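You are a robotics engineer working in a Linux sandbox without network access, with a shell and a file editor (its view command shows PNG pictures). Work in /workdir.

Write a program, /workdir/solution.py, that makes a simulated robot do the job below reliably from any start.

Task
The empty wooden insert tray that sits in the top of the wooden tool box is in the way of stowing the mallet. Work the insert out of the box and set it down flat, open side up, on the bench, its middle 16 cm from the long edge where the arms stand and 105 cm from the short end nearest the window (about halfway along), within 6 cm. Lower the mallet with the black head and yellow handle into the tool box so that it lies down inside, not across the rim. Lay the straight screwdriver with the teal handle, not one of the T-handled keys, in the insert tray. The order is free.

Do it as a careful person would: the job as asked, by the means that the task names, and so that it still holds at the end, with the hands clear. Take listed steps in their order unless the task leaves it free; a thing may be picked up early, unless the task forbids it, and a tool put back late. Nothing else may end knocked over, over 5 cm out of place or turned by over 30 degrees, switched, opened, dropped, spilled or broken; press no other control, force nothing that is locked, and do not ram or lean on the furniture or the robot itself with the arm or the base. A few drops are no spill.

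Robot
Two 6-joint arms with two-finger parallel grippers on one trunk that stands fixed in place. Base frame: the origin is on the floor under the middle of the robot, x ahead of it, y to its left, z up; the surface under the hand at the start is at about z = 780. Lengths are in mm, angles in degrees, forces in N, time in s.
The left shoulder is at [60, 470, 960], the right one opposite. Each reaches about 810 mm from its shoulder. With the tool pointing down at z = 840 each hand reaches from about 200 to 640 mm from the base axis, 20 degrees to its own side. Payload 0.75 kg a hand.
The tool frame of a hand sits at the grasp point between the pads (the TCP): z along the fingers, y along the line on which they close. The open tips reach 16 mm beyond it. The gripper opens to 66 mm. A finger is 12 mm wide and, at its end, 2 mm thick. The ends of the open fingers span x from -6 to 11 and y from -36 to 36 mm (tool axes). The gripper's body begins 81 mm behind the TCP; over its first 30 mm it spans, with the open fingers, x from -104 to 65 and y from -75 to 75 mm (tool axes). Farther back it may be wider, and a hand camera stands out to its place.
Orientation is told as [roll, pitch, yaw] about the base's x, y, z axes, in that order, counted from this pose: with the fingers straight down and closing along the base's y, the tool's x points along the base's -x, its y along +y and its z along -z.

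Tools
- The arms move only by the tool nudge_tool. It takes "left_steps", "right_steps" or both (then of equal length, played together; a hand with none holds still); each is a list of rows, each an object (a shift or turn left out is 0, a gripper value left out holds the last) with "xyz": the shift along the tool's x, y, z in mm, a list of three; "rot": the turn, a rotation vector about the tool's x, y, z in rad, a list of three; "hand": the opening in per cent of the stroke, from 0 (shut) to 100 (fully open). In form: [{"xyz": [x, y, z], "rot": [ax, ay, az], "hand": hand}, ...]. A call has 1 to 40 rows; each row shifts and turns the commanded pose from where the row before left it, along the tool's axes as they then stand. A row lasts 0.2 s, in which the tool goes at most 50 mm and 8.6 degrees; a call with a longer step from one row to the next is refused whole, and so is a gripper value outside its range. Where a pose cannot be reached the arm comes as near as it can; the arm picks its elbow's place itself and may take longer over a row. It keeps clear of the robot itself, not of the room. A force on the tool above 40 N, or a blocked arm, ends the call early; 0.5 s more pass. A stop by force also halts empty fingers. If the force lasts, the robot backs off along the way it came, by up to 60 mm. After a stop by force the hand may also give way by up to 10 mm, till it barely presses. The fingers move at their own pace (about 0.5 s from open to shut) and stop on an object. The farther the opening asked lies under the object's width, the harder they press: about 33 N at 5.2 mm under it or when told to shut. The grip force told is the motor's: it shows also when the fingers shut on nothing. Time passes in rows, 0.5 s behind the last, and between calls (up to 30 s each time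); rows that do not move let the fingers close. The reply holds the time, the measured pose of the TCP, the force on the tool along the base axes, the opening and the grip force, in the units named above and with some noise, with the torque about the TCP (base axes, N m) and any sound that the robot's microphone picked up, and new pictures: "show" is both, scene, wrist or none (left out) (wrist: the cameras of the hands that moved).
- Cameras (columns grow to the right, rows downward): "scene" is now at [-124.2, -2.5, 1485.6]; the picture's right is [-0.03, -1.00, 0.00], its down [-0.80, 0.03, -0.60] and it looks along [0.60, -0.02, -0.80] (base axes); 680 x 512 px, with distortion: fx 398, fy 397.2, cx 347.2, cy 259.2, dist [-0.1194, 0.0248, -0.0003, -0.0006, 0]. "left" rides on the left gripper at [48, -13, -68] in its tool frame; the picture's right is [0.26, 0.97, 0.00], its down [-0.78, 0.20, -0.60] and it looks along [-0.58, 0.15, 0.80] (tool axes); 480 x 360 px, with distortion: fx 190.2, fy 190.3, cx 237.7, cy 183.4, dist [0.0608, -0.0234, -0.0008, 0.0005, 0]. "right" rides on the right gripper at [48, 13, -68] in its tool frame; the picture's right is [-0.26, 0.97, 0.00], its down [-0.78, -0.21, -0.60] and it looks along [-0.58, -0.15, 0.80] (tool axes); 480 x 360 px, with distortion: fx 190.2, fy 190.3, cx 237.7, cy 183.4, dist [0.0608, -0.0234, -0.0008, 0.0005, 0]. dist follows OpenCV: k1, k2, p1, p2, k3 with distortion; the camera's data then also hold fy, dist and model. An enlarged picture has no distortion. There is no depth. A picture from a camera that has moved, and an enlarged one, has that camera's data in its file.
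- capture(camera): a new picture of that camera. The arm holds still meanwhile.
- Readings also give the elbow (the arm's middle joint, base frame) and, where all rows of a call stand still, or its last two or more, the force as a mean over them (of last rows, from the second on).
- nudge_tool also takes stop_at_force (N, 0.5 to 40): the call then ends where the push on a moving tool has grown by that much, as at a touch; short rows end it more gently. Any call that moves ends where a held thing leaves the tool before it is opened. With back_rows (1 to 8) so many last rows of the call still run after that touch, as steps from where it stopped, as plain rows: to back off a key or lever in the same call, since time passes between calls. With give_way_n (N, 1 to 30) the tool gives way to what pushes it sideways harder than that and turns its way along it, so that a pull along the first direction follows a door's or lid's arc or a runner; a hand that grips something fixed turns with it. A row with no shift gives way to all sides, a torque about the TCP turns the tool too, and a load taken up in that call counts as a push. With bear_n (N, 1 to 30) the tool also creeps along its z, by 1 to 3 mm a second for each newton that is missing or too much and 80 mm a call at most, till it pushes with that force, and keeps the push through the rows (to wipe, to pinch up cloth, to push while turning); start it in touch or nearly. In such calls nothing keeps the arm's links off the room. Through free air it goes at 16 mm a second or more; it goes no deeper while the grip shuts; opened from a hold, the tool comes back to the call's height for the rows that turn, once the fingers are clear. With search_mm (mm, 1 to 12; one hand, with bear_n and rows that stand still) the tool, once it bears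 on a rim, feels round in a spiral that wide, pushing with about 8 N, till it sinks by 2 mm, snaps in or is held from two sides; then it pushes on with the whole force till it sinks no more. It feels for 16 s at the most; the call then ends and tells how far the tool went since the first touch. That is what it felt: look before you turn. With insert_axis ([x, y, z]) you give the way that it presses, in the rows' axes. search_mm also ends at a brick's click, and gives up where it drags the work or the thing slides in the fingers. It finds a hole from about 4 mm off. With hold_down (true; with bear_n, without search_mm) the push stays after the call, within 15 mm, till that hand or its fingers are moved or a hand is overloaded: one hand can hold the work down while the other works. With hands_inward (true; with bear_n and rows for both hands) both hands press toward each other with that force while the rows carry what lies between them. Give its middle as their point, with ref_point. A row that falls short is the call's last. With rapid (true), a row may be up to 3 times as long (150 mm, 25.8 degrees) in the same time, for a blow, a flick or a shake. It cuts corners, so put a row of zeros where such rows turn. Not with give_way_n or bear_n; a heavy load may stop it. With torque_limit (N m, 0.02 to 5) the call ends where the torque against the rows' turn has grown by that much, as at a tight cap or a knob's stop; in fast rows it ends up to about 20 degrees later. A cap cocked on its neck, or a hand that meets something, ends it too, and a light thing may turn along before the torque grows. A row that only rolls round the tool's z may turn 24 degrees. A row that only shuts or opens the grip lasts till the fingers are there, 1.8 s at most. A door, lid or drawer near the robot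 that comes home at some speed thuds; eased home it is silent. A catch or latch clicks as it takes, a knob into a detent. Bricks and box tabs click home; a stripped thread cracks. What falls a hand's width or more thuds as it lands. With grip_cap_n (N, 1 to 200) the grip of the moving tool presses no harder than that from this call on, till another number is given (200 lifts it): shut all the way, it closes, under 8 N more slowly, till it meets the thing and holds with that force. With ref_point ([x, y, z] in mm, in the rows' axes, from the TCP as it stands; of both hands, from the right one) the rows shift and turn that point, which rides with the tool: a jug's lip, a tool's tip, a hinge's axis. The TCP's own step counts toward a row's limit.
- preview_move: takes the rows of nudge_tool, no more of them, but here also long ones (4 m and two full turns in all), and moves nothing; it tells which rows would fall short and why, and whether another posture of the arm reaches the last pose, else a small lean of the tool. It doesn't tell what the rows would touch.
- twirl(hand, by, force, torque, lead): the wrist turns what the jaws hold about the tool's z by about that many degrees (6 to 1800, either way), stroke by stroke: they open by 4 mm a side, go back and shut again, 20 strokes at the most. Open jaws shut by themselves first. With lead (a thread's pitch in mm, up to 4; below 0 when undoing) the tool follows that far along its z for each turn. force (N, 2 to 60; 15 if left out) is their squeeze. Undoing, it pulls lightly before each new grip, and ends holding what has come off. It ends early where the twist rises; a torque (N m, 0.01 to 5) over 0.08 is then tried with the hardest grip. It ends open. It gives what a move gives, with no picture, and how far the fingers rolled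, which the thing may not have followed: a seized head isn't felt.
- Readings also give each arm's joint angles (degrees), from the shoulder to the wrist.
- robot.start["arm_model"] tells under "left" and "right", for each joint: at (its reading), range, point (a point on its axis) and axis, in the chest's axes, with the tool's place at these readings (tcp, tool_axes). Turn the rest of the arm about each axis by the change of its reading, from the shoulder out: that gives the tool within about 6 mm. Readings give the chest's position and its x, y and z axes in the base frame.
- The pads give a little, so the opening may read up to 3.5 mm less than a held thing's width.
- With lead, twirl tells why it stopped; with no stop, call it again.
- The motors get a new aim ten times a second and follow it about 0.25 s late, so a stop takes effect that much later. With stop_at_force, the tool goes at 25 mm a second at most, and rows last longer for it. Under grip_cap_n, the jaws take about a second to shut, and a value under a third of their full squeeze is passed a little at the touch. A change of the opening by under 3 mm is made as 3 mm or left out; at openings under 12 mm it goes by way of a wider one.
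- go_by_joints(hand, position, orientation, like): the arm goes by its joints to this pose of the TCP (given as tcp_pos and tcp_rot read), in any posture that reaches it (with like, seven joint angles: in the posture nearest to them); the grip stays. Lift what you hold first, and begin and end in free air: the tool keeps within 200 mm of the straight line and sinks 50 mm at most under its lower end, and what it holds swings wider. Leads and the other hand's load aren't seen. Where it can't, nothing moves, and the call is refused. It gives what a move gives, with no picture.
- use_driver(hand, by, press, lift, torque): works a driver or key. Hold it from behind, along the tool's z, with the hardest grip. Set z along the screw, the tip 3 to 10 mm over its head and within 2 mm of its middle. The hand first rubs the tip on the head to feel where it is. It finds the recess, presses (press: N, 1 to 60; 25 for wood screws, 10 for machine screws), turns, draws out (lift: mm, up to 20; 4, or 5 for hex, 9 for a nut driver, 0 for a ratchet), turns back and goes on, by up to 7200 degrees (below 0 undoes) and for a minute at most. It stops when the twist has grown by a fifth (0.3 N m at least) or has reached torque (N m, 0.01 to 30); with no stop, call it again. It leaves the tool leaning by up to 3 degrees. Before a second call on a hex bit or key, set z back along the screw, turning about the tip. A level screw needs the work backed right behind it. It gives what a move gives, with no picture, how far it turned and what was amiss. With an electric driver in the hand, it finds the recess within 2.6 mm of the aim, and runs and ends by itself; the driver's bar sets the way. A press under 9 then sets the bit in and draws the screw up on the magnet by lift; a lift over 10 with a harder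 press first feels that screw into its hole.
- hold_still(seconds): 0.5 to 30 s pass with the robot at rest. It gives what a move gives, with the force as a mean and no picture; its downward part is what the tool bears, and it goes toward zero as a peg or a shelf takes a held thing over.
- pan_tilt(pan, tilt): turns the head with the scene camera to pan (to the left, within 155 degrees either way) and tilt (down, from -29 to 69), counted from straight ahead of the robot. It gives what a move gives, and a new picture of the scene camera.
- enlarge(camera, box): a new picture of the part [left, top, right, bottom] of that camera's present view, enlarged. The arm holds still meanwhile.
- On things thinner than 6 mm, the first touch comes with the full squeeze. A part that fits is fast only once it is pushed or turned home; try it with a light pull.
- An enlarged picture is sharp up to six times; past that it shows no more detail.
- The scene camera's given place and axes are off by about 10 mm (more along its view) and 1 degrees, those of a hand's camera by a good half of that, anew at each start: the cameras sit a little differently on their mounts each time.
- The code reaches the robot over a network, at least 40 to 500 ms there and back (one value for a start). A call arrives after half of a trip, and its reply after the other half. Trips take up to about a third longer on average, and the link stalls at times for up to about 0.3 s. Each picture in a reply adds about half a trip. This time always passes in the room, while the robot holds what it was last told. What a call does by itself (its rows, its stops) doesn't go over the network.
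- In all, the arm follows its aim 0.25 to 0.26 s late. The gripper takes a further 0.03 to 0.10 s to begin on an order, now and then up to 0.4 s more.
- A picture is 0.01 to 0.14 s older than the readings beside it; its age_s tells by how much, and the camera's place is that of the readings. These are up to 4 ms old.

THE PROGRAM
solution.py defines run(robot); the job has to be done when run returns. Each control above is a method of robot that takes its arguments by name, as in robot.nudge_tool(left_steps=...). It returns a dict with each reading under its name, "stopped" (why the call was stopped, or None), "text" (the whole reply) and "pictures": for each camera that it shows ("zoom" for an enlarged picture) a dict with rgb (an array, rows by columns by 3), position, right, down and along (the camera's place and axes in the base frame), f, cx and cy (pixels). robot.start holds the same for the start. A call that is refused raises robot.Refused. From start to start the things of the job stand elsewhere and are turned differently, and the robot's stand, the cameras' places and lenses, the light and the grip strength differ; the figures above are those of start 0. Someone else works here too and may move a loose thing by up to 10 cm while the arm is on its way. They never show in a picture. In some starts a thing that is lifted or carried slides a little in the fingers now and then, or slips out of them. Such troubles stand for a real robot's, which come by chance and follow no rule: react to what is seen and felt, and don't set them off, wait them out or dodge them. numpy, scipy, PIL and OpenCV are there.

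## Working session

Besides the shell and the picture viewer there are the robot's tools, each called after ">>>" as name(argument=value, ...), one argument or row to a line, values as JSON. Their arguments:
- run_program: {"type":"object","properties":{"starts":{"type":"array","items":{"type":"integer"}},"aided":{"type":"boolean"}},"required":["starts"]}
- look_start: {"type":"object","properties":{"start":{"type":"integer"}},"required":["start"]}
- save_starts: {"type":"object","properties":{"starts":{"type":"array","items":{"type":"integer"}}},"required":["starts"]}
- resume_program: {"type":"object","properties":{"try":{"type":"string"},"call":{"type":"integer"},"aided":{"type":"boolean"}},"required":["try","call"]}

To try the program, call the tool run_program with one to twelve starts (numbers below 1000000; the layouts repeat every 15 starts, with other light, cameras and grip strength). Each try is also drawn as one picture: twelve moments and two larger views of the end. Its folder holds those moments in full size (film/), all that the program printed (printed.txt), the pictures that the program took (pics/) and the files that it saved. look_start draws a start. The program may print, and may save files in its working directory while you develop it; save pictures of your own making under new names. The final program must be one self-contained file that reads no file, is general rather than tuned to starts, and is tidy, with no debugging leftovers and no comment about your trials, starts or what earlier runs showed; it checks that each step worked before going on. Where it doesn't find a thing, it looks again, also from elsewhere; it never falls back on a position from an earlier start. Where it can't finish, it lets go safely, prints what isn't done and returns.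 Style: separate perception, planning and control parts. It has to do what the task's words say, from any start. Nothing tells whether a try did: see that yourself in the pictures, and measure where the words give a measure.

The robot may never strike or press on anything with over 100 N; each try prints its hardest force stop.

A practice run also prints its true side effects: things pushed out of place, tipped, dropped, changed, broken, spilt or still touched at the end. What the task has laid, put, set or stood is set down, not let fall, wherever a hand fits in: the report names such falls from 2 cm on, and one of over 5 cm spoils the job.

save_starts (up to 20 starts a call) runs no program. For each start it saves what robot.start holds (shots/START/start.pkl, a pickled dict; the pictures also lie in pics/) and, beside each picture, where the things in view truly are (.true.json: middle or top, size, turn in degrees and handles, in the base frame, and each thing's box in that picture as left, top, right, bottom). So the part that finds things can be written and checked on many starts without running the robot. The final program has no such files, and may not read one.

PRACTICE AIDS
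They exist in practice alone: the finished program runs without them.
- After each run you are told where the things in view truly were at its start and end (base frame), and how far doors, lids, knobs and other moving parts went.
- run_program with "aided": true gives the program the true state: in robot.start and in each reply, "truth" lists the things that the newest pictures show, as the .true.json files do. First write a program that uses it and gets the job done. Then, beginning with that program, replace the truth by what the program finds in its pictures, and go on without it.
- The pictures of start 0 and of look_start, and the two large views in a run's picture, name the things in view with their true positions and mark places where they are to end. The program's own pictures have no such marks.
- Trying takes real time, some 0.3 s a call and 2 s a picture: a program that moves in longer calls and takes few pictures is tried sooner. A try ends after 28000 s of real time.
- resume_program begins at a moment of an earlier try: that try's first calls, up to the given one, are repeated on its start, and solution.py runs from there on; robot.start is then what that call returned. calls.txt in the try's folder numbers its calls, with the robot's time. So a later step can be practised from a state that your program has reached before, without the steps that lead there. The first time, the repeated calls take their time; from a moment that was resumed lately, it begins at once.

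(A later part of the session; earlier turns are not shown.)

```bash
cd /workdir && cat src/50_kinematics.py src/60_grasps.py
```

```text
# ----------------------------------------------------------------------------
# Planning: reach, clearance and routes
# ----------------------------------------------------------------------------

class Track:
    """Tool poses at short steps along straight legs through the given poses."""

    def __init__(self, poses, mm=20.0, degrees=8.0):
        points, turns = [poses[0].p[None]], [poses[0].R[None]]
        for a, b in zip(poses, poses[1:]):
            spin = Rotation.from_matrix(a.R.T @ b.R).as_rotvec()
            count = int(np.ceil(max(np.linalg.norm(b.p - a.p) / mm, np.degrees(np.linalg.norm(spin)) / degrees, 1e-6)))
            shares = np.arange(1, count + 1)[:, None] / count
            points.append(a.p + shares * (b.p - a.p))
            turns.append(a.R @ Rotation.from_rotvec(shares * spin).as_matrix())
        self.p, self.R = np.concatenate(points), np.concatenate(turns)

    def poses(self):
        return [Pose(p, R) for p, R in zip(self.p, self.R)]

    def carry(self, points):
        return points @ self.R.transpose(0, 2, 1) + self.p[:, None]


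class Room:
    """Tells how much room an arm has along a track: 1 is ample, 0 is touching or out of reach.

    Walls are kept clear of by everything. Fingers and load may touch the close blocks, and the rest
    of the arm may come nearer to these than to walls.
    """

    AMPLE_GAP, AMPLE_REACH, AMPLE_TRAVEL = 25.0, 75.0, 10.0
    PALM = skin(PALM_BLOCKS, 22)
    FOREARM_SHARES = np.linspace(0, 1, 11)[:, None]
    FOREARM_RADII = np.array([40, 40, 40, 40, 38, 26, 26, 26, 50, 55, 55])

    def __init__(self, model, walls, close=(), opening=STROKE, load=None):
        self.model, self.walls, self.close = model, list(walls), list(close)
        self.soft = skin(finger_blocks(opening), 25)
        if load is not None:
            self.soft = np.concatenate([self.soft, load])

    def reach(self, track):
        _, _, spare, travel = self.model.posture(track)
        return np.minimum(spare / self.AMPLE_REACH, travel / self.AMPLE_TRAVEL)

    def gap(self, track):
        elbows, wrists, _, _ = self.model.posture(track)
        forearm = wrists[:, None] + self.FOREARM_SHARES * (elbows - wrists)[:, None]
        palm = track.carry(self.PALM)
        hand = np.concatenate([palm, track.carry(self.soft)], axis=1)
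        return np.min([self.nearest(self.walls, hand), self.nearest(self.close, palm) + 12,
                       self.nearest(self.walls + self.close, forearm, self.FOREARM_RADII)], axis=0)

    @staticmethod
    def nearest(blocks, points, radii=0.0):
        gap = np.full(len(points), 100.0)
        middle = points.mean(axis=1)
        extent = np.linalg.norm(points - middle[:, None], axis=2).max(axis=1) + np.max(radii)
        for block in blocks:
            near = block.distance(middle) - extent < np.minimum(gap, 50)
            if near.any():
                gap[near] = np.minimum(gap[near], (block.distance(points[near]) - radii).min(axis=1))
        return gap

    def ease(self, poses, wanted=-np.inf):
        """The least room on the way through the poses; an upper bound of it once it falls below wanted."""
        track = Track(poses)
        reach = min(1.0, self.reach(track).min())
        return reach if reach <= max(wanted, 0) else reach * min(1.0, self.gap(track).min() / self.AMPLE_GAP)


def leaning_tool(position, yaw, pitch=0.0, roll=0.0):
    """A tool pose with its x toward yaw; pitch leans the wrist that way, roll leans it sideways."""
    return Pose(position, turn(UP, yaw + 180) @ turn([1, 0, 0], roll) @ turn([0, 1, 0], -pitch) @ TOOL_DOWN)


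def backed(tool, distance):
    return tool.shifted(-distance * tool.R[:, 2])


def plan_route(room, start, goal, clearance, count):
    """Poses from start to goal that keep clear and stay high, turning the tool mainly about the vertical."""
    rng = np.random.default_rng(1)
    ends = Track([start, goal], 1e4, 360.0)
    end_gaps, least_reach = room.gap(ends) - 3, min(0.4, room.reach(ends).min() - 0.05)

    def cost(a, b):
        track = Track([a, b], 30.0, 12.0)
        reach = room.reach(track)
        if reach.min() < least_reach:
            return np.inf
        gap = room.gap(track)
        least_gap = (end_gaps + 0.2 * np.linalg.norm(track.p[:, None] - ends.p, axis=2)).min(axis=1)
        if (gap < np.minimum(least_gap, clearance)).any():
            return np.inf
        unease = (np.maximum(0, 1 - gap / 45) ** 2 * 12 + np.maximum(0, 1 - reach) ** 2 * 4
                  + np.clip((BENCH_Z + 200 - track.p[:, 2]) / 200, 0, 1) * 3)
        return length(a, b) * (1 + unease.mean())

    def length(a, b):
        distance, angle = a.gap(b)
        return np.hypot(distance, 1.5 * angle) + 15

    if cost(start, goal) < 1.15 * length(start, goal):
        return [start, goal]
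    nodes = [start, goal]
    for _ in range(count * 12):
        base = nodes[rng.integers(2)]
        inward = (room.model.shoulder - base.p) * [1, 1, 0]
        if rng.random() < 0.4:
            position, spin = base.p + inward * rng.uniform(0, 0.3) + UP * rng.uniform(10, 200), rng.normal(0, 10)
        else:
            position = start.p + rng.random() * (goal.p - start.p) + inward * rng.uniform(0, 0.35) + rng.normal(0, 50, 3)
            position[2], spin = rng.uniform(BENCH_Z + 100, BENCH_Z + 340), rng.uniform(-180, 180)
        node = Pose(position, turn(UP, spin) @ base.R)
        if room.ease([node], 0.45) > 0.45:
            nodes.append(node)
            if len(nodes) == count:
                break
    costs = np.array([[length(a, b) for b in nodes] for a in nodes])
    known = np.zeros(costs.shape, bool)
    for _ in range(1500):
        total, before = dijkstra(costs, indices=0, return_predecessors=True)
        if not np.isfinite(total[1]):
            return None
        path = [1]
        while path[0] != 0:
            path.insert(0, before[path[0]])
        unknown = [(i, j) for i, j in zip(path, path[1:]) if not known[i, j]]
        if not unknown:
            return [nodes[i] for i in path]
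        for i, j in unknown:
            costs[i, j] = costs[j, i] = cost(nodes[i], nodes[j])
            known[i, j] = known[j, i] = True
    return None


# ----------------------------------------------------------------------------
# Planning: how to take each thing and where to put it
# ----------------------------------------------------------------------------

LEAST_EASE = 0.2
FINGER_ROOM = 62.0
BENCH_BLOCK = Block((-2000, -2000, BENCH_Z - 100), (2000, 2000, BENCH_Z))


@dataclass
class Pick:
    """A grip: the jaws come in opened so far from that distance, shut at tool and then carry the thing by shift.

    The thing then has the pose held in the tool frame.
    """
    tool: Pose
    held: Pose
    opening: float
    distance: float
    shift: np.ndarray
    cost: float

    @property
    def ready(self):
        return backed(self.tool, self.distance)

    @property
    def carried(self):
        return self.tool.shifted(self.shift)


@dataclass
class Place:
    """Poses of the thing: above its place, and at rest."""
    above: Pose
    rest: Pose
    cost: float


def touching(tool, opening, height):
    """The tool moved up or down till its lowest fingertip is at that height."""
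    return tool.shifted(UP * (height - tool.apply(fingertips(opening))[:, 2].min()))


def tray_picks(scene):
    """Pinches on the middle of a wall, with the tool leaning along that wall."""
    tray = scene.poses["tray"]
    rise = max(45.0, BENCH_Z + BOX_HEIGHT + 28 - tray.p[2]) if scene.tray_seated else 45.0
    for side, flip, pitch in itertools.product(range(4), (0, 180), range(-35, 36, 5)):
        middle = direction(90 * side) * (TRAY_HALF[side % 2] - TRAY_WALL / 2)
        tool = touching(leaning_tool(middle, 90 * side + 90 + flip, pitch), 0, TRAY_WALL + 1.5)
        pinch = tool.p + tool.R[:, 2] * (tool.p[2] - 17) / -tool.R[2, 2] + 3 * tool.R[:, 0]
        tool = tool.shifted((middle - pinch) * [1, 1, 0])
        cost = 0.004 * abs(pitch) + 0.03 * (side % 2 == 0) + 0.05 * (tray.R @ tool.R[:, 0] @ (1, 0, 0) > 0.5)
        yield Pick(tray @ tool, tool.inverse(), 40.0, 55.0, rise * UP, cost)


def tray_slide(scene):
    """How far the seated tray must slide along the ledges to leave finger room at the end that faces its goal."""
    box = scene.poses["box"]
    toward = np.sign(box.local(scene.tray_goal)[1])
    room = BOX_INNER[1] - TRAY_HALF[1] - toward * box.local(scene.poses["tray"].p)[1]
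    return -toward * max(FINGER_ROOM - room, 0.0) * box.R[:, 1]


def tray_pulls(scene):
    for pick in tray_picks(scene):
        yield replace(pick, shift=tray_slide(scene))


def tray_places(scene, held):
    """Near the goal, and leaving the fingers room beside a screwdriver that lies close."""
    goal, yaw = scene.tray_goal, scene.bench.yaw
    offsets = [(x, y) for x in (-24, -12, 0, 12, 24) for y in (-24, -12, 0, 12, 24) if np.hypot(x, y) < 36]
    for (x, y), quarter in itertools.product(offsets, range(4)):
        rest = Pose(goal + scene.bench.R @ (x, y, 0), turn(UP, yaw + 90 * quarter))
        cost = (np.hypot(x, y) / 60) ** 2 + 0.1 * abs(wrap(rest.yaw - scene.poses["tray"].yaw)) / 90
        if "screwdriver" in scene.poses and not scene.lies_in("screwdriver", "tray"):
            cost += 0.01 * max(0.0, 60 - TRAY_BLOCKS[0].placed(rest).distance(scene.poses["screwdriver"].p))
        yield Place(rest.shifted(60 * UP), rest, cost)


def mallet_picks(scene, rolls=(0,)):
    """Pinches on the shaft near the mallet's balance point."""
    mallet = scene.poses["mallet"]
    floor = mallet.p[2] - HEAD_RADIUS
    for along, flip, pitch, roll in itertools.product((58, 68, 80), (0, 180), range(-35, 36, 5), rolls):
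        opening = 46.0 if roll else 62.0
        tool = mallet @ backed(leaning_tool((along, 0, 0), flip, pitch, roll), -2.0)
        tool = backed(tool, max(0.0, floor + 3 - tool.apply(fingertips(opening))[:, 2].min()) / -tool.R[2, 2])
        cost = 0.004 * abs(pitch) + 0.007 * abs(along - 58) + 0.004 * abs(roll)
        yield Pick(tool, tool.inverse() @ mallet, opening, 75.0, 40.0 * UP, cost)


def far_mallet_picks(scene):
    """Grips that lean sideways too: they reach farther, but don't fit into the box."""
    return mallet_picks(scene, (0, -15, 15, -25, 25, -35, 35))


def mallet_places(scene, held):
    """Lengthwise in the box; where the reach is short the head dips in first."""
    box = scene.poses["box"]
    middle = (CAP[1] - HEAD_RADIUS) / 2
    for end, shift, across, dip, skew in itertools.product((90, -90), (0, 8, -8), (0, -10), (0, 10, 20, 30), (0, -6, 6)):
        head = direction(end) * shift + (across, 0, 0) - direction(end + skew) * middle
        rest = box @ lying_mallet(head[0], head[1], end + skew, BOX_FLOOR)
        above = Pose(rest.p, rest.R @ turn([0, 1, 0], -dip - MALLET_DROOP))
        above.p[2] = box.p[2] + BOX_HEIGHT + HEAD_RADIUS + 25
        yield Place(above, rest, 0.004 * (abs(shift) + abs(across) + dip + 2 * abs(skew)))


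def mallet_rests(scene, held):
    """Places on the bench along the end of the box that is nearest the mallet, for taking it anew."""
    box, mallet = scene.poses["box"], scene.poses["mallet"]
    side = np.sign(box.local(mallet.p)[1])
    for x, y, yaw in itertools.product((60, 100, 140), (125, 145), (0, 180)):
        head = box.apply((x, side * (BOX_HALF[1] + y), 0)) - direction(box.yaw + yaw) * 60
        rest = lying_mallet(head[0], head[1], box.yaw + yaw)
        yield Place(rest.shifted(45 * UP), rest, 0.002 * (abs(x - 100) + y + abs(wrap(rest.yaw - mallet.yaw))))


def driver_picks(scene):
    """Pinches on the handle; jaws that come in askew turn the screwdriver as they shut."""
    driver = scene.poses["screwdriver"]
    floor = driver.p[2] - HANDLE[2]
    for along, flip, pitch, roll, skew in itertools.product(
            (6, -18, 22), (0, 180), range(-40, 41, 10), (0, -10, 10, -18, 18), (0, -15, 15, -30, 30)):
        point = driver.apply((along, 0, 0))
        opening = 46.0 if roll == 0 else 36.0
        tool = touching(leaning_tool(point, driver.yaw + flip + skew, pitch, roll), opening, floor + 1)
        pinch = tool.p + tool.R[:, 2] * (tool.p[2] - point[2]) / -tool.R[2, 2] + 3 * tool.R[:, 0]
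        tool = tool.shifted((point - pinch) * [1, 1, 0])
        turned = Pose(point - direction(driver.yaw + skew) * along, turn(UP, driver.yaw + skew))
        cost = 0.003 * abs(pitch) + 0.0009 * roll ** 2 + 0.00025 * skew ** 2 + 0.004 * abs(along - 6)
        yield Pick(tool, tool.inverse() @ turned, opening, 60.0, 40.0 * UP, cost)


def driver_places(scene, held):
    tray = scene.poses["tray"]
    middle = (BLADE[1] + HANDLE[0]) / 2
    for yaw, shift in itertools.product(range(0, 360, 15), (0, 15, -15)):
        origin = direction(yaw) * (shift - middle)
        rest = tray @ lying_driver(origin[0], origin[1], yaw, TRAY_WALL)
        yield Place(rest.shifted(50 * UP), rest, 0.003 * abs(shift) + 0.001 * abs(wrap(yaw - 45, 90)))


class Planner:
    """Chooses grips, places, viewpoints and routes for one arm."""

    def __init__(self, model, scene):
        self.model, self.scene = model, scene

    def surroundings(self, name, at):
        """Splits what surrounds a thing at a place into walls, and surfaces that it may rest on."""
        walls, close = list(STAND_BLOCKS), [BENCH_BLOCK]
        for other, pose in self.scene.others(name).items():
            blocks = placed(SHAPES[other], pose)
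            if other in ("box", "tray") and self.scene.holds(other, at.p):
                close.append(blocks.pop(0))
            walls += blocks
        return walls, close

    @staticmethod
    def load(name, held):
        return held.apply(skin(SHAPES[name], 25))

    def pick_ease(self, name, pick, wanted):
        walls, close = self.surroundings(name, self.scene.poses[name])
        close += placed(SHAPES[name], self.scene.poses[name])
        return Room(self.model, walls, close, pick.opening).ease([pick.ready, pick.tool, pick.carried], wanted)

    def best_place(self, name, held, places, limit=np.inf, near=None):
        """The place with the lowest price, and that price; lack of room counts toward it."""
        best, load, grip = None, self.load(name, held), held.inverse()
        rooms = {}
        for place in sorted(places(self.scene, held), key=lambda place: place.cost):
            cost = place.cost + (0.0 if near is None else 0.001 * sum(near.gap(place.above @ grip)))
            if cost >= limit:
                continue
            key = tuple(self.scene.holds(case, place.rest.p) for case in ("box", "tray"))
            if key not in rooms:
                rooms[key] = Room(self.model, *self.surroundings(name, place.rest), 40.0, load)
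            wanted = max(LEAST_EASE, 1 + cost - limit)
            ease = rooms[key].ease([place.above @ grip, place.rest @ grip], wanted)
            if ease > wanted:
                best, limit = place, cost + 1 - ease
        return best, limit

    def best_pick(self, name, picks, places=None, near=None):
        """The grip that best serves both taking the thing and putting it in one of the places, and its price."""
        options = []
        reach_only = Room(self.model, [])
        for pick in picks(self.scene):
            reach = min(1.0, reach_only.reach(Track([pick.ready, pick.tool, pick.carried], 100.0)).min())
            cost = pick.cost + (0.0 if near is None else 0.002 * sum(near.gap(pick.ready)))
            if reach > LEAST_EASE:
                options.append((cost + 1 - reach, cost, pick))
        best, limit, tried = None, np.inf, 0
        for bound, cost, pick in sorted(options, key=lambda option: option[0]):
            if bound >= limit or tried > (15 if best else 60):
                break
            ease = self.pick_ease(name, pick, max(LEAST_EASE, 1 + cost - limit))
            price = cost + 1 - ease
            if ease <= LEAST_EASE or price >= limit:
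                continue
            tried += 1
            place, extra = self.best_place(name, pick.held, places, limit - price) if places else (True, 0.0)
            if place:
                best, limit = pick, price + extra
        return best, limit

    def route(self, start, goal, opening, name=None, held=None):
        """A way between two tool poses; name and held tell what is carried."""
        walls = STAND_BLOCKS + [BENCH_BLOCK] + self.scene.blocks(name)
        room = Room(self.model, walls, (), opening, held and self.load(name, held))
        return plan_route(room, start, goal, 18.0, 90) or plan_route(room, start, goal, 8.0, 150)

    def viewpoint(self, view, points):
        """The tool pose from which the hand's camera, which took that view, sees the points best, and its worth."""
        room, blocks = Room(self.model, STAND_BLOCKS + self.scene.blocks()), self.scene.blocks()
        camera = copy.copy(view)
        camera.screens = placed(finger_blocks(STROKE), self.model.camera.inverse())
        best, most = None, 0.0
        for way, reach, height, spin, pitch in itertools.product(
                range(-60, 61, 15), (300, 400, 480, 550), (200, 280), (-60, 0, 60, 140, -140), (0, 20)):
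            position = self.model.shoulder * [1, 1, 0] + direction(way) * reach + (BENCH_Z + height) * UP
            tool = leaning_tool(position, way + 180, pitch) @ Pose.flat(0, 0, 0, spin)
            if room.reach(Track([tool]))[0] < 0.6:
                continue
            camera.pose = tool @ self.model.camera
            closeness = np.minimum(1, 300 / np.linalg.norm(points - camera.pose.p, axis=1)) ** 2
            worth = (closeness * camera.shows(points, blocks, 15)).sum() * (1 - 0.001 * abs(spin))
            if worth > most and room.gap(Track([tool]))[0] > 50:
                best, most = tool, worth
        return best, most
```

```bash
cd /workdir && cat src/70_control.py
```

```text
# ----------------------------------------------------------------------------
# Control
# ----------------------------------------------------------------------------

class Setback(Exception):
    """A step did not work out."""


class Link:
    """The robot, with the last reply that held readings."""

    def __init__(self, robot):
        self.robot, self.reply = robot, robot.start

    def call(self, control, **arguments):
        try:
            reply = getattr(self.robot, control)(**arguments)
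        except self.robot.Refused as refusal:
            raise Setback(f"{control} was refused: {refusal}") from refusal
        if "left_tcp_pos" in reply:
            self.reply = reply
        return reply


SHOULDER_PLAY, ELBOW_PLAY = 0.0018, 0.55  # degrees that friction holds back: per mm of reach, and in all
REVERSAL, TURN_STEP, STRETCHED = 0.2, 1.2, 65.0


def against_friction(model, track, drive):
    """Aims that draw the tool along a track of read poses: shoulder and elbow lead by what their friction holds back.

    The drive tells, from -1 to 1, which way these two joints were last driven; the one at the end is returned too.
    Their friction adds up to a false force when a stretched arm draws in, so there they take turns.
    """
    def aim(pose, drive):
        return model.swung(pose, drive[0] * SHOULDER_PLAY * np.linalg.norm((pose.p - model.shoulder)[:2]), drive[1] * ELBOW_PLAY)

    angles, _, spare = model.joints(track.p, track.R)
    poses = track.poses()
    aims = [aim(poses[0], drive)]
    for before, pose, (lean, bend), stretched in zip(poses, poses[1:], np.diff(angles[:, 1:3], axis=0), spare < STRETCHED):
        if stretched and lean < 0 < bend:
            count = int(np.ceil(-lean / TURN_STEP))
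            for share in np.arange(count) / count:
                old, new = before.toward(pose, share), before.toward(pose, share + 1 / count)
                raised = Pose(model.swung(old, lean / count, 0.0).p, old.R)
                aims += [aim(old, (0.3, -0.5)), aim(raised, (-1, -0.5)), aim(raised, (0.3, -0.5)), aim(new, (0.3, 1))]
            drive = np.array([0.3, 1.0])
        else:
            drive = np.clip(drive + np.array([lean, bend]) / REVERSAL, -1, 1)
            aims.append(aim(pose, drive))
    return aims, drive


class Arm:
    """Moves one arm to true tool poses. Its soft joints trail the aim, so the aim keeps the lead that it has."""

    MAX_ROWS = 40
    BRISK, CAREFUL, FEELING = (36.0, 8.0), (20.0, 6.0), (5.0, 1.5)
    TOUCH, PROBE, MOST_LEAD = 12.0, 8.0, 80.0

    def __init__(self, link, model):
        self.link, self.model, self.side = link, model, model.side
        self.aim, self.drive = self.read, np.zeros(2)

    @property
    def read(self):
        return read_pose(self.link.reply, self.side)

    @property
    def tool(self):
        return self.model.tool(self.link.reply)

    @property
    def opening(self):
        return self.model.opening(self.link.reply)

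    def nudge(self, rows, **options):
        return self.link.call("nudge_tool", **{self.side + "_steps": rows}, **options)

    def pause(self, show):
        """Holds still for a moment; returns the readings and the pictures asked for."""
        return self.nudge([{}], show=show)

    def set_jaws(self, opening):
        self.nudge([{"hand": float(np.clip(100 * opening / STROKE, 0, 100))}, {}])

    def steer(self, poses, pace, **options):
        """Moves through the poses; returns why the robot stopped on the way, or None."""
        start = self.read
        aims, drive = against_friction(self.model, Track([start] + [self.model.as_read(pose) for pose in poses], *pace), self.drive)
        lead = Pose(self.aim.p - aims[0].p, self.aim.R @ aims[0].R.T) if self.aim.gap(start)[0] < self.MOST_LEAD else Pose()
        aims = Track([self.aim] + [aim.led(lead) for aim in aims[1:]], 1.25 * pace[0], 1.05 * pace[1]).poses()
        for first in range(0, len(aims) - 1, self.MAX_ROWS):
            part = aims[first:first + self.MAX_ROWS + 1]
            steps = [(a.inverse() @ b).six() for a, b in zip(part, part[1:])]
            rows = [{"xyz": step[:3].tolist(), "rot": np.radians(step[3:]).tolist()} for step in steps]
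            stopped = self.nudge(rows, **options)["stopped"]
            if stopped and "measured" in stopped:
                self.aim, self.drive = self.read, np.zeros(2)
                return stopped
            if stopped:
                aims, self.drive = against_friction(self.model, Track([start, self.read]), self.drive)
                self.aim = aims[-1].led(lead)
                return stopped
            self.aim = part[-1]
        self.drive = drive
        return None

    def move(self, poses, pace=CAREFUL, within=None):
        """Moves through free air and, if asked, corrects till the tool is within so many mm of the last pose."""
        for _ in range(4):
            stopped = self.steer(poses, pace)
            if stopped:
                raise Setback(f"the {self.side} arm stopped: {stopped}")
            distance, angle = self.tool.gap(poses[-1])
            if distance < (within or 40.0) and angle < (within or 40.0) / 2:
                return
            poses = poses[-1:]
        if distance > 20:
            raise Setback(f"the {self.side} arm did not get where it should")

    def feel(self, target, beyond=0.0):
        """Goes straight to a pose, and on by beyond, till something bears; returns how far it stayed short.

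        Friction in the joints can feel like a touch, so only what also stops short, unguarded steps counts.
        """
        way, stalls = unit(target.p - self.tool.p), 0

        def short():
            return (target.p - self.tool.p) @ way

        for _ in range(10):
            before = short()
            if before < 3.0 or stalls == 2:
                break
            self.steer([self.tool.toward(target, min(1.0, self.PROBE / before))], self.FEELING)
            stalls = stalls + 1 if before - short() < 2.0 else 0
            if not stalls:
                self.steer([target.shifted(beyond * way)], self.FEELING, stop_at_force=self.TOUCH)
        return short()
```

```bash
cd /workdir && cat src/80_job.py
```

```text
# ----------------------------------------------------------------------------
# The job
# ----------------------------------------------------------------------------

HEAD_VIEWS = ((0, 50), (-25, 50), (25, 50))
GRIP_WIDTHS = {"tray": (2.5, 11.0), "mallet": (14.0, 29.0), "screwdriver": (11.0, 22.0)}
PRESS_DOWN = {"tray": 0.0, "mallet": 0.0, "screwdriver": 4.0}
MAY_REST_HIGH = {"tray": 12.0, "mallet": 30.0, "screwdriver": 12.0}
FAIR_PRICE = 0.9
MAX_ROUNDS, MAX_SETBACKS = 20, 6


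@dataclass
class Load:
    """What a hand holds, and its pose in the tool frame."""
    name: str
    held: Pose


class Slipped(Setback):
    """A held thing has left the fingers."""


class Job:
    def __init__(self, robot):
        self.link, self.scene = Link(robot), Scene()
        self.start = robot.start
        models = {side: ArmModel(robot.start, side) for side in SIDES}
        self.observer = Observer(models, self.scene)
        self.planners = {side: Planner(model, self.scene) for side, model in models.items()}
        self.arms = {side: Arm(self.link, model) for side, model in models.items()}
        self.last_seen = {}
        self.setbacks = dict.fromkeys(SHAPES, 0)
        self.mallet_rested = False

    # Looking

    def head_view(self, pan, tilt):
        return self.observer.view(self.link.call("pan_tilt", pan=pan, tilt=tilt), "scene")

    def enlarge(self, view, point, radius):
        """An enlarged view of what lies around a point in the head's latest view."""
        half = view.size / 2 / np.clip(view.size[1] * view.pose.local(point)[2] / (2 * radius * view.focal[1]), 1, 5)
        middle = np.clip(view.project(point), half, view.size - half)
        reply = self.link.call("enlarge", camera="scene", box=np.r_[middle - half, middle + half].round().astype(int).tolist())
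        return self.observer.enlarged(view, reply["pictures"]["zoom"])

    def glance(self, arm, held=()):
        """Views from the head and from an arm's hand, with the box's pose and that hand's error checked by them."""
        reply = arm.pause(show="both")
        head = self.observer.view(reply, "scene")
        if self.observer.locate("box", [head], held):
            self.observer.calibrate_hand(arm.side, reply, held=held)
        return [head, self.observer.view(reply, arm.side)]

    def look_at(self, arm, name):
        """Finds a thing near a hand. A tool is placed by that hand's camera alone, whose errors the hand shares."""
        views = self.glance(arm)
        return self.observer.locate(name, views if name == "tray" else views[1:])

    def survey(self):
        """Calibrates the cameras and finds the bench and the box."""
        for side, arm in self.arms.items():
            arm.move([self.parking(arm)], Arm.BRISK)
            replies = []
            for opening in (STROKE / 2, STROKE):
                arm.set_jaws(opening)
                replies.append(arm.pause(show="wrist"))
            self.observer.calibrate_mount(side, replies)
        if not any(self.observer.calibrate(self.link.call("pan_tilt", pan=pan, tilt=tilt), self.start) for pan, tilt in HEAD_VIEWS):
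            raise Setback("the tool box is nowhere to be seen")
        views = [self.observer.view(self.link.reply, "scene")]
        for pan in (-35, 35):
            views.append(self.head_view(pan, 44))
            self.scene.bench = find_bench(views, self.scene.blocks())
            if self.scene.bench:
                return
        raise Setback("the bench's edges are nowhere to be seen")

    def find_from_head(self, name, view):
        views = [view]
        if name == "screwdriver":
            views += [self.enlarge(view, handle.p, 135) for handle in self.observer.teal_handles(views)[0][:3]]
        return self.observer.locate(name, views)

    def search(self, name, head):
        """Looks for a thing with the hands' cameras, first where it was last and where the head's view does not reach."""
        points = np.array([(x, y, BENCH_Z + 20) for x in range(220, 820, 30) for y in range(-600, 600, 30)], float)
        shoulders = [arm.model.shoulder for arm in self.arms.values()]
        points = points[np.min([np.linalg.norm(points - shoulder, axis=1) for shoulder in shoulders], axis=0) < 740]
        hints = [self.last_seen[name] * [1, 1, 0] + (BENCH_Z + 20) * UP] if name in self.last_seen else []
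        if name == "screwdriver":
            hints += [handle.p for handle in self.observer.teal_handles([head])[0][:1]]
        unseen = points[~head.shows(points, self.scene.blocks(name)) & ~np.array([self.scene.holds("box", p, 25) for p in points])]
        points = np.concatenate([points[::4], unseen] + [hint + np.random.default_rng(0).normal(0, (40, 40, 0), (80, 3)) for hint in hints])
        for _ in range(5):
            options = [(*self.planners[side].viewpoint(self.observer.view(self.start, side), points), side) for side in SIDES]
            tool, _, side = max(options, key=lambda option: option[1])
            if tool is None:
                break
            arm = self.arms[side]
            self.park(but=arm)
            arm.set_jaws(STROKE)
            self.travel(arm, tool)
            view = self.glance(arm)[1]
            if self.observer.locate(name, [view]):
                return True
            points = points[~view.shows(points, self.scene.blocks(name), 15)]
        return False

    def forget(self, name):
        if name in self.scene.poses:
            self.last_seen[name] = self.scene.poses.pop(name).p

    def take_stock(self):
        """Brings all poses up to date, with the arms out of the way."""
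        self.park()
        view = self.head_view(*HEAD_VIEWS[0])
        missing = [name for name in SHAPES if not self.find_from_head(name, view)]
        for name in missing:
            if name == "box" or (name == "mallet" and self.scene.lies_in("mallet", "box")):
                continue
            if name in self.scene.poses:
                self.last_seen[name] = self.scene.poses[name].p
            if not self.search(name, view):
                self.forget(name)

    # Moving

    @staticmethod
    def parking(arm):
        return leaning_tool(arm.model.shoulder + (240, 50 * np.sign(arm.model.shoulder[1]), 190), 180)

    def park(self, but=None):
        for arm in self.arms.values():
            if arm is not but and arm.tool.gap(self.parking(arm))[0] > 50:
                self.travel(arm, self.parking(arm))

    def travel(self, arm, goal, load=None, within=None):
        route = self.planners[arm.side].route(arm.tool, goal, arm.opening, *((load.name, load.held) if load else ()))
        if route is None:
            raise Setback(f"the {arm.side} arm has no clear way")
        arm.move(route[1:], Arm.CAREFUL if load else Arm.BRISK, within)

    # Taking

    def choose(self, name, picks, places, most=np.inf):
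        """The arm and the grip that serve best, or None if none does for that price."""
        options = [(*planner.best_pick(name, picks, places), side) for side, planner in self.planners.items()]
        pick, price, side = min(options, key=lambda option: option[1])
        return (self.arms[side], pick) if price < most else None

    def approach(self, arm, name, pick, picks, places):
        """Brings the hand before a thing and follows it until it is seen to lie where the grip expects it."""
        self.park(but=arm)
        arm.set_jaws(STROKE)
        for _ in range(4):
            self.travel(arm, pick.ready, within=8.0)
            before = self.scene.poses[name]
            if not self.look_at(arm, name):
                self.forget(name)
                raise Setback(f"the {name} is not where it was")
            distance, angle = before.gap(self.scene.poses[name])
            if distance < 20 and angle < 8:
                return replace(pick, tool=self.scene.poses[name] @ before.inverse() @ pick.tool)
            pick, _ = self.planners[arm.side].best_pick(name, picks, places, near=arm.tool)
            if pick is None:
                break
        raise Setback(f"the {name} has moved")

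    @staticmethod
    def grips(arm, name):
        least, most = GRIP_WIDTHS[name]
        return least < arm.opening < most

    def grasp(self, arm, name, pick):
        arm.set_jaws(pick.opening)
        arm.move([backed(pick.tool, 36.0)], within=3.5)
        if arm.feel(pick.tool, PRESS_DOWN[name]) < 9:
            arm.set_jaws(0)
            if self.grips(arm, name):
                return Load(name, pick.held)
            arm.set_jaws(pick.opening)
        arm.move([pick.ready])
        raise Setback(f"the fingers missed the {name}")

    # Carrying and setting down

    def check_grip(self, arm, load):
        self.scene.poses[load.name] = arm.tool @ load.held
        if not self.grips(arm, load.name):
            self.forget(load.name)
            raise Slipped(f"the {load.name} has slipped out")

    def check_hold(self, arm, load):
        """Looks at how the hand holds its load and at where that is to go."""
        self.check_grip(arm, load)
        blocks = placed(SHAPES[load.name], arm.tool @ load.held)
        views = self.glance(arm, [block.grown(4) for block in blocks])
        if load.name == "screwdriver":
            self.observer.locate("tray", views, blocks)
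        load.held = self.observer.held_pose(load.name, views, arm.tool, load.held) or load.held

    def release(self, arm, name, away):
        arm.set_jaws(GRIP_WIDTHS[name][1] + 16)
        arm.move([away])

    def set_down(self, arm, load, place):
        """Lowers a load from above its place and lets go if it has come to rest there; tells whether it has."""
        above, rest = place.above @ load.held.inverse(), place.rest @ load.held.inverse()
        arm.move([above], within=4.0)
        close = rest.toward(above, 45.0 / rest.gap(above)[0])
        clear = close.gap(above)[0] < 30 or arm.feel(close) < 20
        if clear and close.gap(above)[0] > 30:
            arm.move([close], within=5.0)
        rests = clear and arm.feel(rest, 7.0) < MAY_REST_HIGH[load.name]
        self.check_grip(arm, load)
        if rests:
            self.scene.poses[load.name] = place.rest
            self.release(arm, load.name, above)
        else:
            arm.move([above])
        return rests

    def deliver(self, arm, load, places, lifted):
        """Lifts a load, carries it over one of the places and sets it down there."""
        for _ in range(10):
            try:
                if lifted:
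                    arm.move([lifted], within=8.0)
                    lifted = None
                self.check_hold(arm, load)
                place, _ = self.planners[arm.side].best_place(load.name, load.held, places, near=arm.tool)
                if place is None:
                    break
                above = place.above @ load.held.inverse()
                distance, angle = arm.tool.gap(above)
                if distance > 25 or angle > 12:
                    self.travel(arm, above, load, within=8.0)
                elif self.set_down(arm, load, place):
                    return
            except Slipped:
                raise
            except Setback as setback:
                print(f"Going on with the {load.name}: {setback}.")
                self.check_grip(arm, load)
        raise Setback(f"the {load.name} could not be set down in its place")

    def unload(self, arm, load, origin):
        """Frees a hand that could not deliver its load: puts that back on the bench, or else down where it is."""
        with contextlib.suppress(Setback):
            if self.grips(arm, load.name) and not self.scene.holds("box", origin.p):
                self.deliver(arm, load, lambda scene, held: [Place(origin.shifted(60 * UP), origin, 0.0)], None)
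                return
        if self.grips(arm, load.name):
            arm.feel(arm.tool.shifted((BENCH_Z - arm.tool.p[2]) * UP))
        self.forget(load.name)
        self.release(arm, load.name, arm.tool.shifted(max(BENCH_Z + BOX_HEIGHT + 50 - arm.tool.p[2], 0) * UP))

    def transfer(self, name, picks, places, most=np.inf):
        """Takes a thing to one of the places; tells whether there was a plan for that."""
        choice = self.choose(name, picks, places, most)
        if choice is None:
            return False
        arm = choice[0]
        pick = self.approach(arm, name, choice[1], picks, places)
        origin = self.scene.poses[name]
        load = self.grasp(arm, name, pick)
        try:
            self.deliver(arm, load, places, pick.carried)
        except Setback:
            self.unload(arm, load, origin)
            raise
        self.look_at(arm, name)
        return True

    def slide_tray(self):
        """Draws the seated tray along its ledges till a finger fits behind it; tells whether there was a plan for that."""
        choice = self.choose("tray", tray_pulls, None)
        if choice is None:
            return False
        arm = choice[0]
        pick = self.approach(arm, "tray", choice[1], tray_pulls, None)
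        self.grasp(arm, "tray", pick)
        slide = tray_slide(self.scene)
        arm.feel(arm.tool.shifted(slide))
        self.scene.poses["tray"] = self.scene.poses["tray"].shifted(slide)
        self.release(arm, "tray", backed(arm.tool, pick.distance))
        return True

    # Deciding

    def undone(self):
        """What is still to do, by the thing that it concerns."""
        poses, left = self.scene.poses, {}
        if "tray" not in poses or poses["tray"].gap(Pose(self.scene.tray_goal))[0] > GOAL_TOLERANCE - 12:
            left["tray"] = "the insert tray is not in its place on the bench"
        if not self.scene.lies_in("mallet", "box"):
            left["mallet"] = "the mallet does not lie in the tool box"
        if not self.scene.lies_in("screwdriver", "tray"):
            left["screwdriver"] = "the screwdriver does not lie in the tray"
        return left

    def move_tray(self):
        stuck = self.scene.tray_seated and np.linalg.norm(tray_slide(self.scene)) > 15
        return (stuck and self.slide_tray()) or self.transfer("tray", tray_picks, tray_places)

    def move_mallet(self):
        """Where no grip serves well for both taking the mallet and stowing it, it is first laid down nearer."""
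        if "tray" not in self.scene.poses or self.scene.tray_seated:
            return False
        if not self.mallet_rested:
            if self.transfer("mallet", mallet_picks, mallet_places, FAIR_PRICE):
                return True
            self.mallet_rested = self.transfer("mallet", far_mallet_picks, mallet_rests)
            if self.mallet_rested:
                return True
        return self.transfer("mallet", mallet_picks, mallet_places) or self.transfer("mallet", far_mallet_picks, mallet_rests)

    def move_screwdriver(self):
        return "tray" in self.scene.poses and self.transfer("screwdriver", driver_picks, driver_places)

    def attend_to(self, name):
        """Tries the next step for a thing; tells whether there was one to try."""
        if name not in self.scene.poses or self.setbacks[name] >= MAX_SETBACKS:
            return False
        try:
            return {"tray": self.move_tray, "mallet": self.move_mallet, "screwdriver": self.move_screwdriver}[name]()
        except Setback as setback:
            print(f"Trying again: {setback}.")
            self.setbacks[name] += 1
            return True

    def work(self):
        """Does the job step by step, looking anew after each; returns what is left undone."""
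        for _ in range(MAX_ROUNDS):
            try:
                if self.scene.bench is None:
                    self.survey()
                self.take_stock()
                if not any(self.attend_to(name) for name in self.undone()):
                    break
            except Setback as setback:
                print(f"Trying again: {setback}.")
        with contextlib.suppress(Setback):
            self.park()
        return list(self.undone().values()) if self.scene.bench else ["the bench or the tool box was not found, so nothing was moved"]


def run(robot):
    left = Job(robot).work()
    print("Not done: " + "; ".join(left) + "." if left else "Done.")
```

```bash
cd /workdir && cat src/30_camera.py src/32_cases.py
```

```text
# ----------------------------------------------------------------------------
# Perception: pictures and edge fitting
# ----------------------------------------------------------------------------

def told_pose(picture):
    axes = np.column_stack([picture["right"], picture["down"], picture["along"]])
    return Pose(picture["position"], Rotation.from_matrix(axes).as_matrix())


class View:
    """A picture with its lens, the pose of its camera and the robot's parts that hide things in it."""

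    def __init__(self, picture, pose, screens=()):
        self.rgb = np.ascontiguousarray(picture["rgb"])
        self.pose = pose
        self.focal = np.array([picture["f"], picture.get("fy", picture["f"])], float)
        self.centre = np.array([picture["cx"], picture["cy"]], float)
        self.dist = np.array(picture.get("dist", np.zeros(5)), float)
        self.size = np.array(self.rgb.shape[1::-1])
        self.screens = placed(screens, pose.inverse())
        self.shade = np.log(cv2.GaussianBlur(self.rgb.astype(np.float32), (0, 0), 0.7) + 12.0)

    @cached_property
    def paints(self):
        """How yellow, how dark and how teal each pixel is, in steps that the eye would just call clear."""
        r, g, b = self.shade.transpose(2, 0, 1)
        yellow = np.maximum(g - b - 1.3 * np.abs(r - g), 0)
        teal = np.maximum(g - r - 1.5 * np.maximum(b - g, 0) - np.maximum(g - b - 0.1, 0), 0)
        return np.dstack([yellow / 0.1, -(r + g + b) / 0.9, teal / 0.1]).astype(np.float32)

    def pixels(self, q):
        """Pixels of points given in the camera's frame."""
        n = q[..., :2] / np.maximum(q[..., 2:], 1e-3)
        r2 = np.minimum((n ** 2).sum(-1, keepdims=True), 2.8)
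        k1, k2, p1, p2, _ = self.dist
        x, y = np.clip(n[..., :1], -2, 2), np.clip(n[..., 1:], -2, 2)
        skew = np.concatenate([2 * p1 * x * y + p2 * (r2 + 2 * x * x), p1 * (r2 + 2 * y * y) + 2 * p2 * x * y], -1)
        return (n * (1 + k1 * r2 + k2 * r2 ** 2) + skew) * self.focal + self.centre

    def project(self, points):
        return self.pixels(self.pose.local(points))

    def rays(self, pixels):
        """Rays through the pixels, in the camera's frame and of depth one."""
        n = (pixels - self.centre) / self.focal
        ones = np.ones(n.shape[:-1] + (1,))
        for _ in range(6):
            n = n + (pixels - self.pixels(np.concatenate([n, ones], -1))) / self.focal
        return np.concatenate([n, ones], -1)

    def on_level(self, pixels, z):
        """Where the rays through the pixels meet a level plane."""
        rays = self.rays(np.asarray(pixels, float)) @ self.pose.R.T
        return self.pose.p + rays * (z - self.pose.p[2]) / np.minimum(rays[..., 2:], -1e-3)

    def obstacles(self, blocks):
        return self.screens + placed(blocks, self.pose.inverse())

    def shows(self, points, blocks=(), border=3):
        """Whether points lie in the picture with neither the robot nor the blocks before them."""
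        q = self.pose.local(points)
        uv = self.pixels(q)
        inside = (q[..., 2] > 10) & (uv >= border).all(-1) & (uv <= self.size - 1 - border).all(-1)
        return inside & (first_entry(self.obstacles(blocks), np.zeros(3), q) >= 1)

    def sight(self, blocks, step=3):
        """For each pixel, the depth at which the robot or one of the blocks begins; zero at the border."""
        grid = np.dstack(np.meshgrid(*(np.arange(0, n, step) + step // 2 for n in self.size))).astype(float)
        depth = np.minimum(first_entry(self.obstacles(blocks), np.zeros(3), self.rays(grid)), 1e4).astype(np.float32)
        depth = cv2.resize(depth, None, fx=step, fy=step, interpolation=cv2.INTER_NEAREST)
        depth = cv2.erode(depth[:self.size[1], :self.size[0]], np.ones((3, 3), np.uint8))
        depth[[0, -1]], depth[:, [0, -1]] = 0, 0
        return depth

    def within(self, sight, q, uv):
        """Whether points, given in the camera's frame and as pixels, lie before what bounds the sight."""
        at = np.clip(uv + 0.5, 0, self.size - 1).astype(int)
        return (q[..., 2] > 10) & (q[..., 2] < sight[at[..., 1], at[..., 0]])

    def sample(self, image, uv):
        flat = np.clip(uv, -1e4, 1e4).reshape(-1, uv.shape[-2], 2).astype(np.float32)
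        out = cv2.remap(image, flat[..., 0], flat[..., 1], cv2.INTER_LINEAR, borderMode=cv2.BORDER_REPLICATE)
        return out.reshape(uv.shape[:-1] + image.shape[2:])


def edge_pieces(edges, length):
    """Cuts edges into pieces, each given by seven points along it."""
    pieces = []
    for a, b in np.array(edges, float):
        count = max(1, round(np.linalg.norm(b - a) / length))
        shares = (np.arange(count)[:, None] + np.linspace(0.08, 0.92, 7)) / count
        pieces.append(a + shares[..., None] * (b - a))
    return np.concatenate(pieces)


def edge_candidates(view, uv, normals, reach, keep=7):
    """Offsets and strengths of the colour steps that run parallel to each projected piece."""
    offsets = np.arange(-reach, reach + 0.25, 0.5)
    strips = view.sample(view.shade, uv[:, :, None] + offsets[:, None] * normals[:, None, None])
    slopes = np.gradient(strips, 0.5, axis=2)
    profile = np.linalg.norm(np.median(slopes, axis=1), axis=-1) / np.sqrt(3)
    inner = profile[:, 1:-1]
    peaks = np.where((inner >= profile[:, :-2]) & (inner > profile[:, 2:]), inner, 0.0)
    best = np.argsort(-peaks, axis=1)[:, :keep]
    left, top, right = (np.take_along_axis(profile, best + i, 1) for i in range(3))
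    place = offsets[best + 1] + 0.25 * (left - right) / np.minimum(left - 2 * top + right, -1e-9)
    height = np.take_along_axis(peaks, best, 1)
    return np.where(height > 0, place, 1e3), height ** 2 / (height ** 2 + 0.035 ** 2)


def piece_normals(uv):
    return unit(uv[:, -1] - uv[:, 0]) @ np.array([[0, 1.0], [-1, 0]])


def edge_support(view, pieces):
    """From 0 to 1, how clear an edge lies right on each piece."""
    uv = view.project(pieces)
    place, strength = edge_candidates(view, uv, piece_normals(uv), 4, 3)
    return (strength * np.exp(-0.5 * (place / 1.2) ** 2)).max(axis=1)


def fit_edges(measures, sigma, starts=150):
    """Finds the parameters, zero beforehand give or take sigma, that lay model edges onto picture edges.

    measures holds (view, locate) pairs; locate(parameters) gives the visible pieces in the camera's frame.
    Returns the parameters, the share of the pieces that found an edge, and the parameters' covariance.
    """
    sigma = np.asarray(sigma, float)
    size = len(sigma)
    rng = np.random.default_rng(0)
    best = np.zeros(size)
    for widths, count in (((8, 6, 4, 3, 2.5, 2, 1.5, 1.5), starts), ((3, 2.5, 2, 1.5, 1.2, 1.2), starts // 4), ((1.2, 1.0, 1.0, 1.0), 1)):
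        parts = []
        for view, locate in measures:
            uv = view.pixels(locate(best * sigma))
            normals = piece_normals(uv)
            moved = [view.pixels(locate((best + 0.02 * e) * sigma)[:, 3]) - uv[:, 3] for e in np.eye(size)]
            slope = np.einsum("kmi,mi->mk", np.array(moved), normals) / 0.02
            spread = np.median(np.linalg.norm(slope, axis=1))
            reach = int(np.clip(3 * spread + 5, 8, 70)) if count == starts else 10
            parts.append((slope, *edge_candidates(view, uv, normals, reach, 12)))
        slope, place, strength = (np.concatenate(part) for part in zip(*parts))
        scatter = 1.0 if count == starts else min(1.0, 3.0 / np.median(np.linalg.norm(slope, axis=1)))
        steps = rng.normal(size=(count, size)) * scatter
        steps[0] = 0
        for width in widths:
            miss = place - (steps @ slope.T)[..., None]
            pull = strength * np.exp(-0.5 * (miss / width) ** 2)
            pick = pull.argmax(axis=2)[..., None]
            support = np.take_along_axis(pull, pick, 2)[..., 0]
            weight = support / max(width, 1.0) ** 2
            normal = np.einsum("nm,mi,mj->nij", weight, slope, slope, optimize=True) + np.eye(size)
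            right = (weight * np.take_along_axis(miss, pick, 2)[..., 0]) @ slope - (best + steps)
            steps = steps + np.linalg.solve(normal, right[..., None])[..., 0]
        winner = np.argmax(support.sum(axis=1) - 0.25 * ((best + steps) ** 2).sum(axis=1))
        best = best + steps[winner]
    return best * sigma, float(support[winner].mean()), np.linalg.inv(normal[winner]) * np.outer(sigma, sigma)


def visible_pieces(view, pieces, pose, blocks):
    """The pieces of a thing's edges that show in a view; blocks are what may hide them."""
    points = pose.apply(pieces)
    uv = view.project(points)
    seen = view.shows(points, [block.grown(-0.4) for block in blocks]).all(axis=1)
    return pieces[seen & (np.linalg.norm(uv[:, -1] - uv[:, 0], axis=1) > 4)]


# ----------------------------------------------------------------------------
# Perception: the bench, the box and the tray
# ----------------------------------------------------------------------------

GOOD_FIT = 0.55
BOX_PIECES, TRAY_PIECES = edge_pieces(BOX_EDGES, 40), edge_pieces(TRAY_EDGES, 30)
INSIDE_PIECES = edge_pieces(BOX_INSIDE_EDGES, 25)
WORK_MIDDLE, WORK_RADIUS = np.array([450.0, 0.0]), 620.0


def find_rectangles(views, z, half, blocks, middle, radius, yaws, step, count):
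    """The likeliest places (x, y, yaw) of a level rectangle whose middle is within radius of the given one."""
    n = int((radius + np.hypot(*half)) / step) + 2
    ticks = np.arange(-n, n + 1) * step
    points = np.dstack([*np.meshgrid(middle[0] + ticks, middle[1] + ticks), np.full((len(ticks),) * 2, z)])
    tensor, cover = np.zeros(points.shape, np.float32), np.zeros(points.shape[:2], np.float32)
    for view in views:
        q = view.pose.local(points)
        uv = view.pixels(q)
        seen = cv2.erode(view.within(view.sight(blocks), q, uv).astype(np.float32), np.ones((3, 3), np.uint8))
        flat = view.sample(view.shade, uv)
        gx, gy = (cv2.Sobel(flat, cv2.CV_32F, *order, scale=0.125) for order in ((1, 0), (0, 1)))
        tensor += np.dstack([(gx * gx).mean(-1), (gx * gy).mean(-1), (gy * gy).mean(-1)]) * seen[..., None]
        cover += seen
    tensor /= np.maximum(cover, 1)[..., None]
    hx, hy = (int(round(h / step)) for h in half)
    found = []
    for yaw in yaws:
        c, s = np.cos(np.radians(yaw)), np.sin(np.radians(yaw))
        across_x, across_y = (tensor @ np.float32(w) for w in ((c * c, 2 * c * s, s * s), (s * s, -2 * c * s, c * c)))
        lean = (across_x - across_y) / (across_x + across_y + 0.04 ** 2)
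        lean = cv2.warpAffine(lean, cv2.getRotationMatrix2D((n, n), float(yaw), 1), lean.shape)
        ends = cv2.dilate(cv2.boxFilter(lean, -1, (1, 2 * hy + 1), normalize=False), np.ones((1, 3), np.uint8))
        sides = cv2.dilate(cv2.boxFilter(-lean, -1, (2 * hx + 1, 1), normalize=False), np.ones((3, 1), np.uint8))
        score = sum(np.roll(ends, k * hx, 1) + np.roll(sides, k * hy, 0) for k in (-1, 1))
        score[np.hypot(*np.meshgrid(ticks, ticks)) > radius] = -np.inf
        for _ in range(count):
            row, column = np.unravel_index(score.argmax(), score.shape)
            found.append((score[row, column], *(middle + turn(UP, yaw)[:2, :2] @ ticks[[column, row]]), yaw))
            score[max(row - 2, 0):row + 3, max(column - 2, 0):column + 3] = -np.inf
    best = []
    for _, x, y, yaw in sorted(found, reverse=True):
        if all(np.hypot(x - u, y - v) > 2.5 * step or abs(wrap(yaw - w, 180)) > 6 for u, v, w in best):
            best.append((x, y, yaw))
    return best[:count]


def fit_case(views, pieces, blocks, others, guess, sigma, starts=150):
    """Fits a thing's edges; sigma tells how far it may be shifted and turned from the guess, in its own frame.

    Returns the pose and the share of the edges that were found, which is None if too little is in sight.
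    """
    sigma = np.array(sigma, float)
    free = np.eye(6)[sigma > 0]
    pose, score = guess, None
    for scale in (1.0, 0.3):
        around = pose
        shown = [(view, visible_pieces(view, pieces, around, others + placed(blocks, around))) for view in views]
        if sum(len(seen) for _, seen in shown) < 10:
            return pose, None
        measures = [(view, lambda x, v=view, p=seen: (v.pose.inverse() @ around @ Pose.small(x @ free)).apply(p))
                    for view, seen in shown if len(seen)]
        x, score, _ = fit_edges(measures, sigma[sigma > 0] * scale, starts)
        pose = around @ Pose.small(x @ free)
    return pose, score


def best_fit(fits, least=GOOD_FIT):
    """The pose of the best of some fits, if it is good."""
    pose, score = max(fits, key=lambda fit: fit[1] or 0.0, default=(None, None))
    return pose if score and score > least else None


def find_bench(views, others):
    """The bench's frame: at its corner on the arms' side and at the window end, x across it, y along it."""
    half = np.array(BENCH_SIZE) / 2
    middle = np.array([half[0] + 200, 0.0])
    pieces = edge_pieces(BENCH_EDGES, 60)
    slab = [Block((*-half, -BENCH_SLAB), (*half, 0))]
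    guesses = find_rectangles(views, BENCH_Z, half, others, middle, 600.0, np.arange(-8, 8.1, 1), 8.0, 4)
    pose = best_fit([fit_case(views, pieces, slab, others, Pose.flat(x, y, BENCH_Z, yaw), (10, 10, 0, 0, 0, 0.7))
                     for x, y, yaw in guesses], 0.35)
    return pose and pose @ Pose((*-half, 0))


def box_guesses(views):
    rim = np.array(BOX_HALF) - BOX_WALL / 2
    found = find_rectangles(views, BENCH_Z + BOX_HEIGHT, rim, [], WORK_MIDDLE, WORK_RADIUS, np.arange(-90, 90, 3), 6.0, 6)
    return [Pose.flat(x, y, BENCH_Z, yaw) for x, y, yaw in found]


def tray_guesses(views, others):
    rim = np.array(TRAY_HALF) - TRAY_WALL / 2
    found = find_rectangles(views, BENCH_Z + TRAY_HEIGHT, rim, others, WORK_MIDDLE, WORK_RADIUS, np.arange(-90, 90, 4), 5.0, 8)
    return [Pose.flat(x, y, BENCH_Z, yaw) for x, y, yaw in found]


def seated_tray(box, along):
    return box @ Pose((0, along, LEDGE_TOP))


def find_seated_tray(views, box):
    """Slides the tray along the ledges to where it best explains what shows inside the box; None if it is empty."""
    travel = BOX_INNER[1] - TRAY_HALF[1]
    options = [seated_tray(box, along) for along in np.linspace(-travel, travel, 61)] + [None]
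    ends = TRAY_PIECES[np.abs(TRAY_PIECES[:, 0, 1] - TRAY_PIECES[:, -1, 1]) < 1]
    walls = placed(BOX_BLOCKS, box)

    def evidence(tray):
        blocks = walls + (placed(TRAY_BLOCKS, tray) if tray else [])
        total = 0.0
        for view, (pose, pieces) in itertools.product(views, [(box, INSIDE_PIECES)] + ([(tray, ends)] if tray else [])):
            seen = visible_pieces(view, pieces, pose, blocks)
            total += (edge_support(view, pose.apply(seen)) - 0.45).sum() if len(seen) else 0.0
        return total

    return max(options, key=evidence)
```

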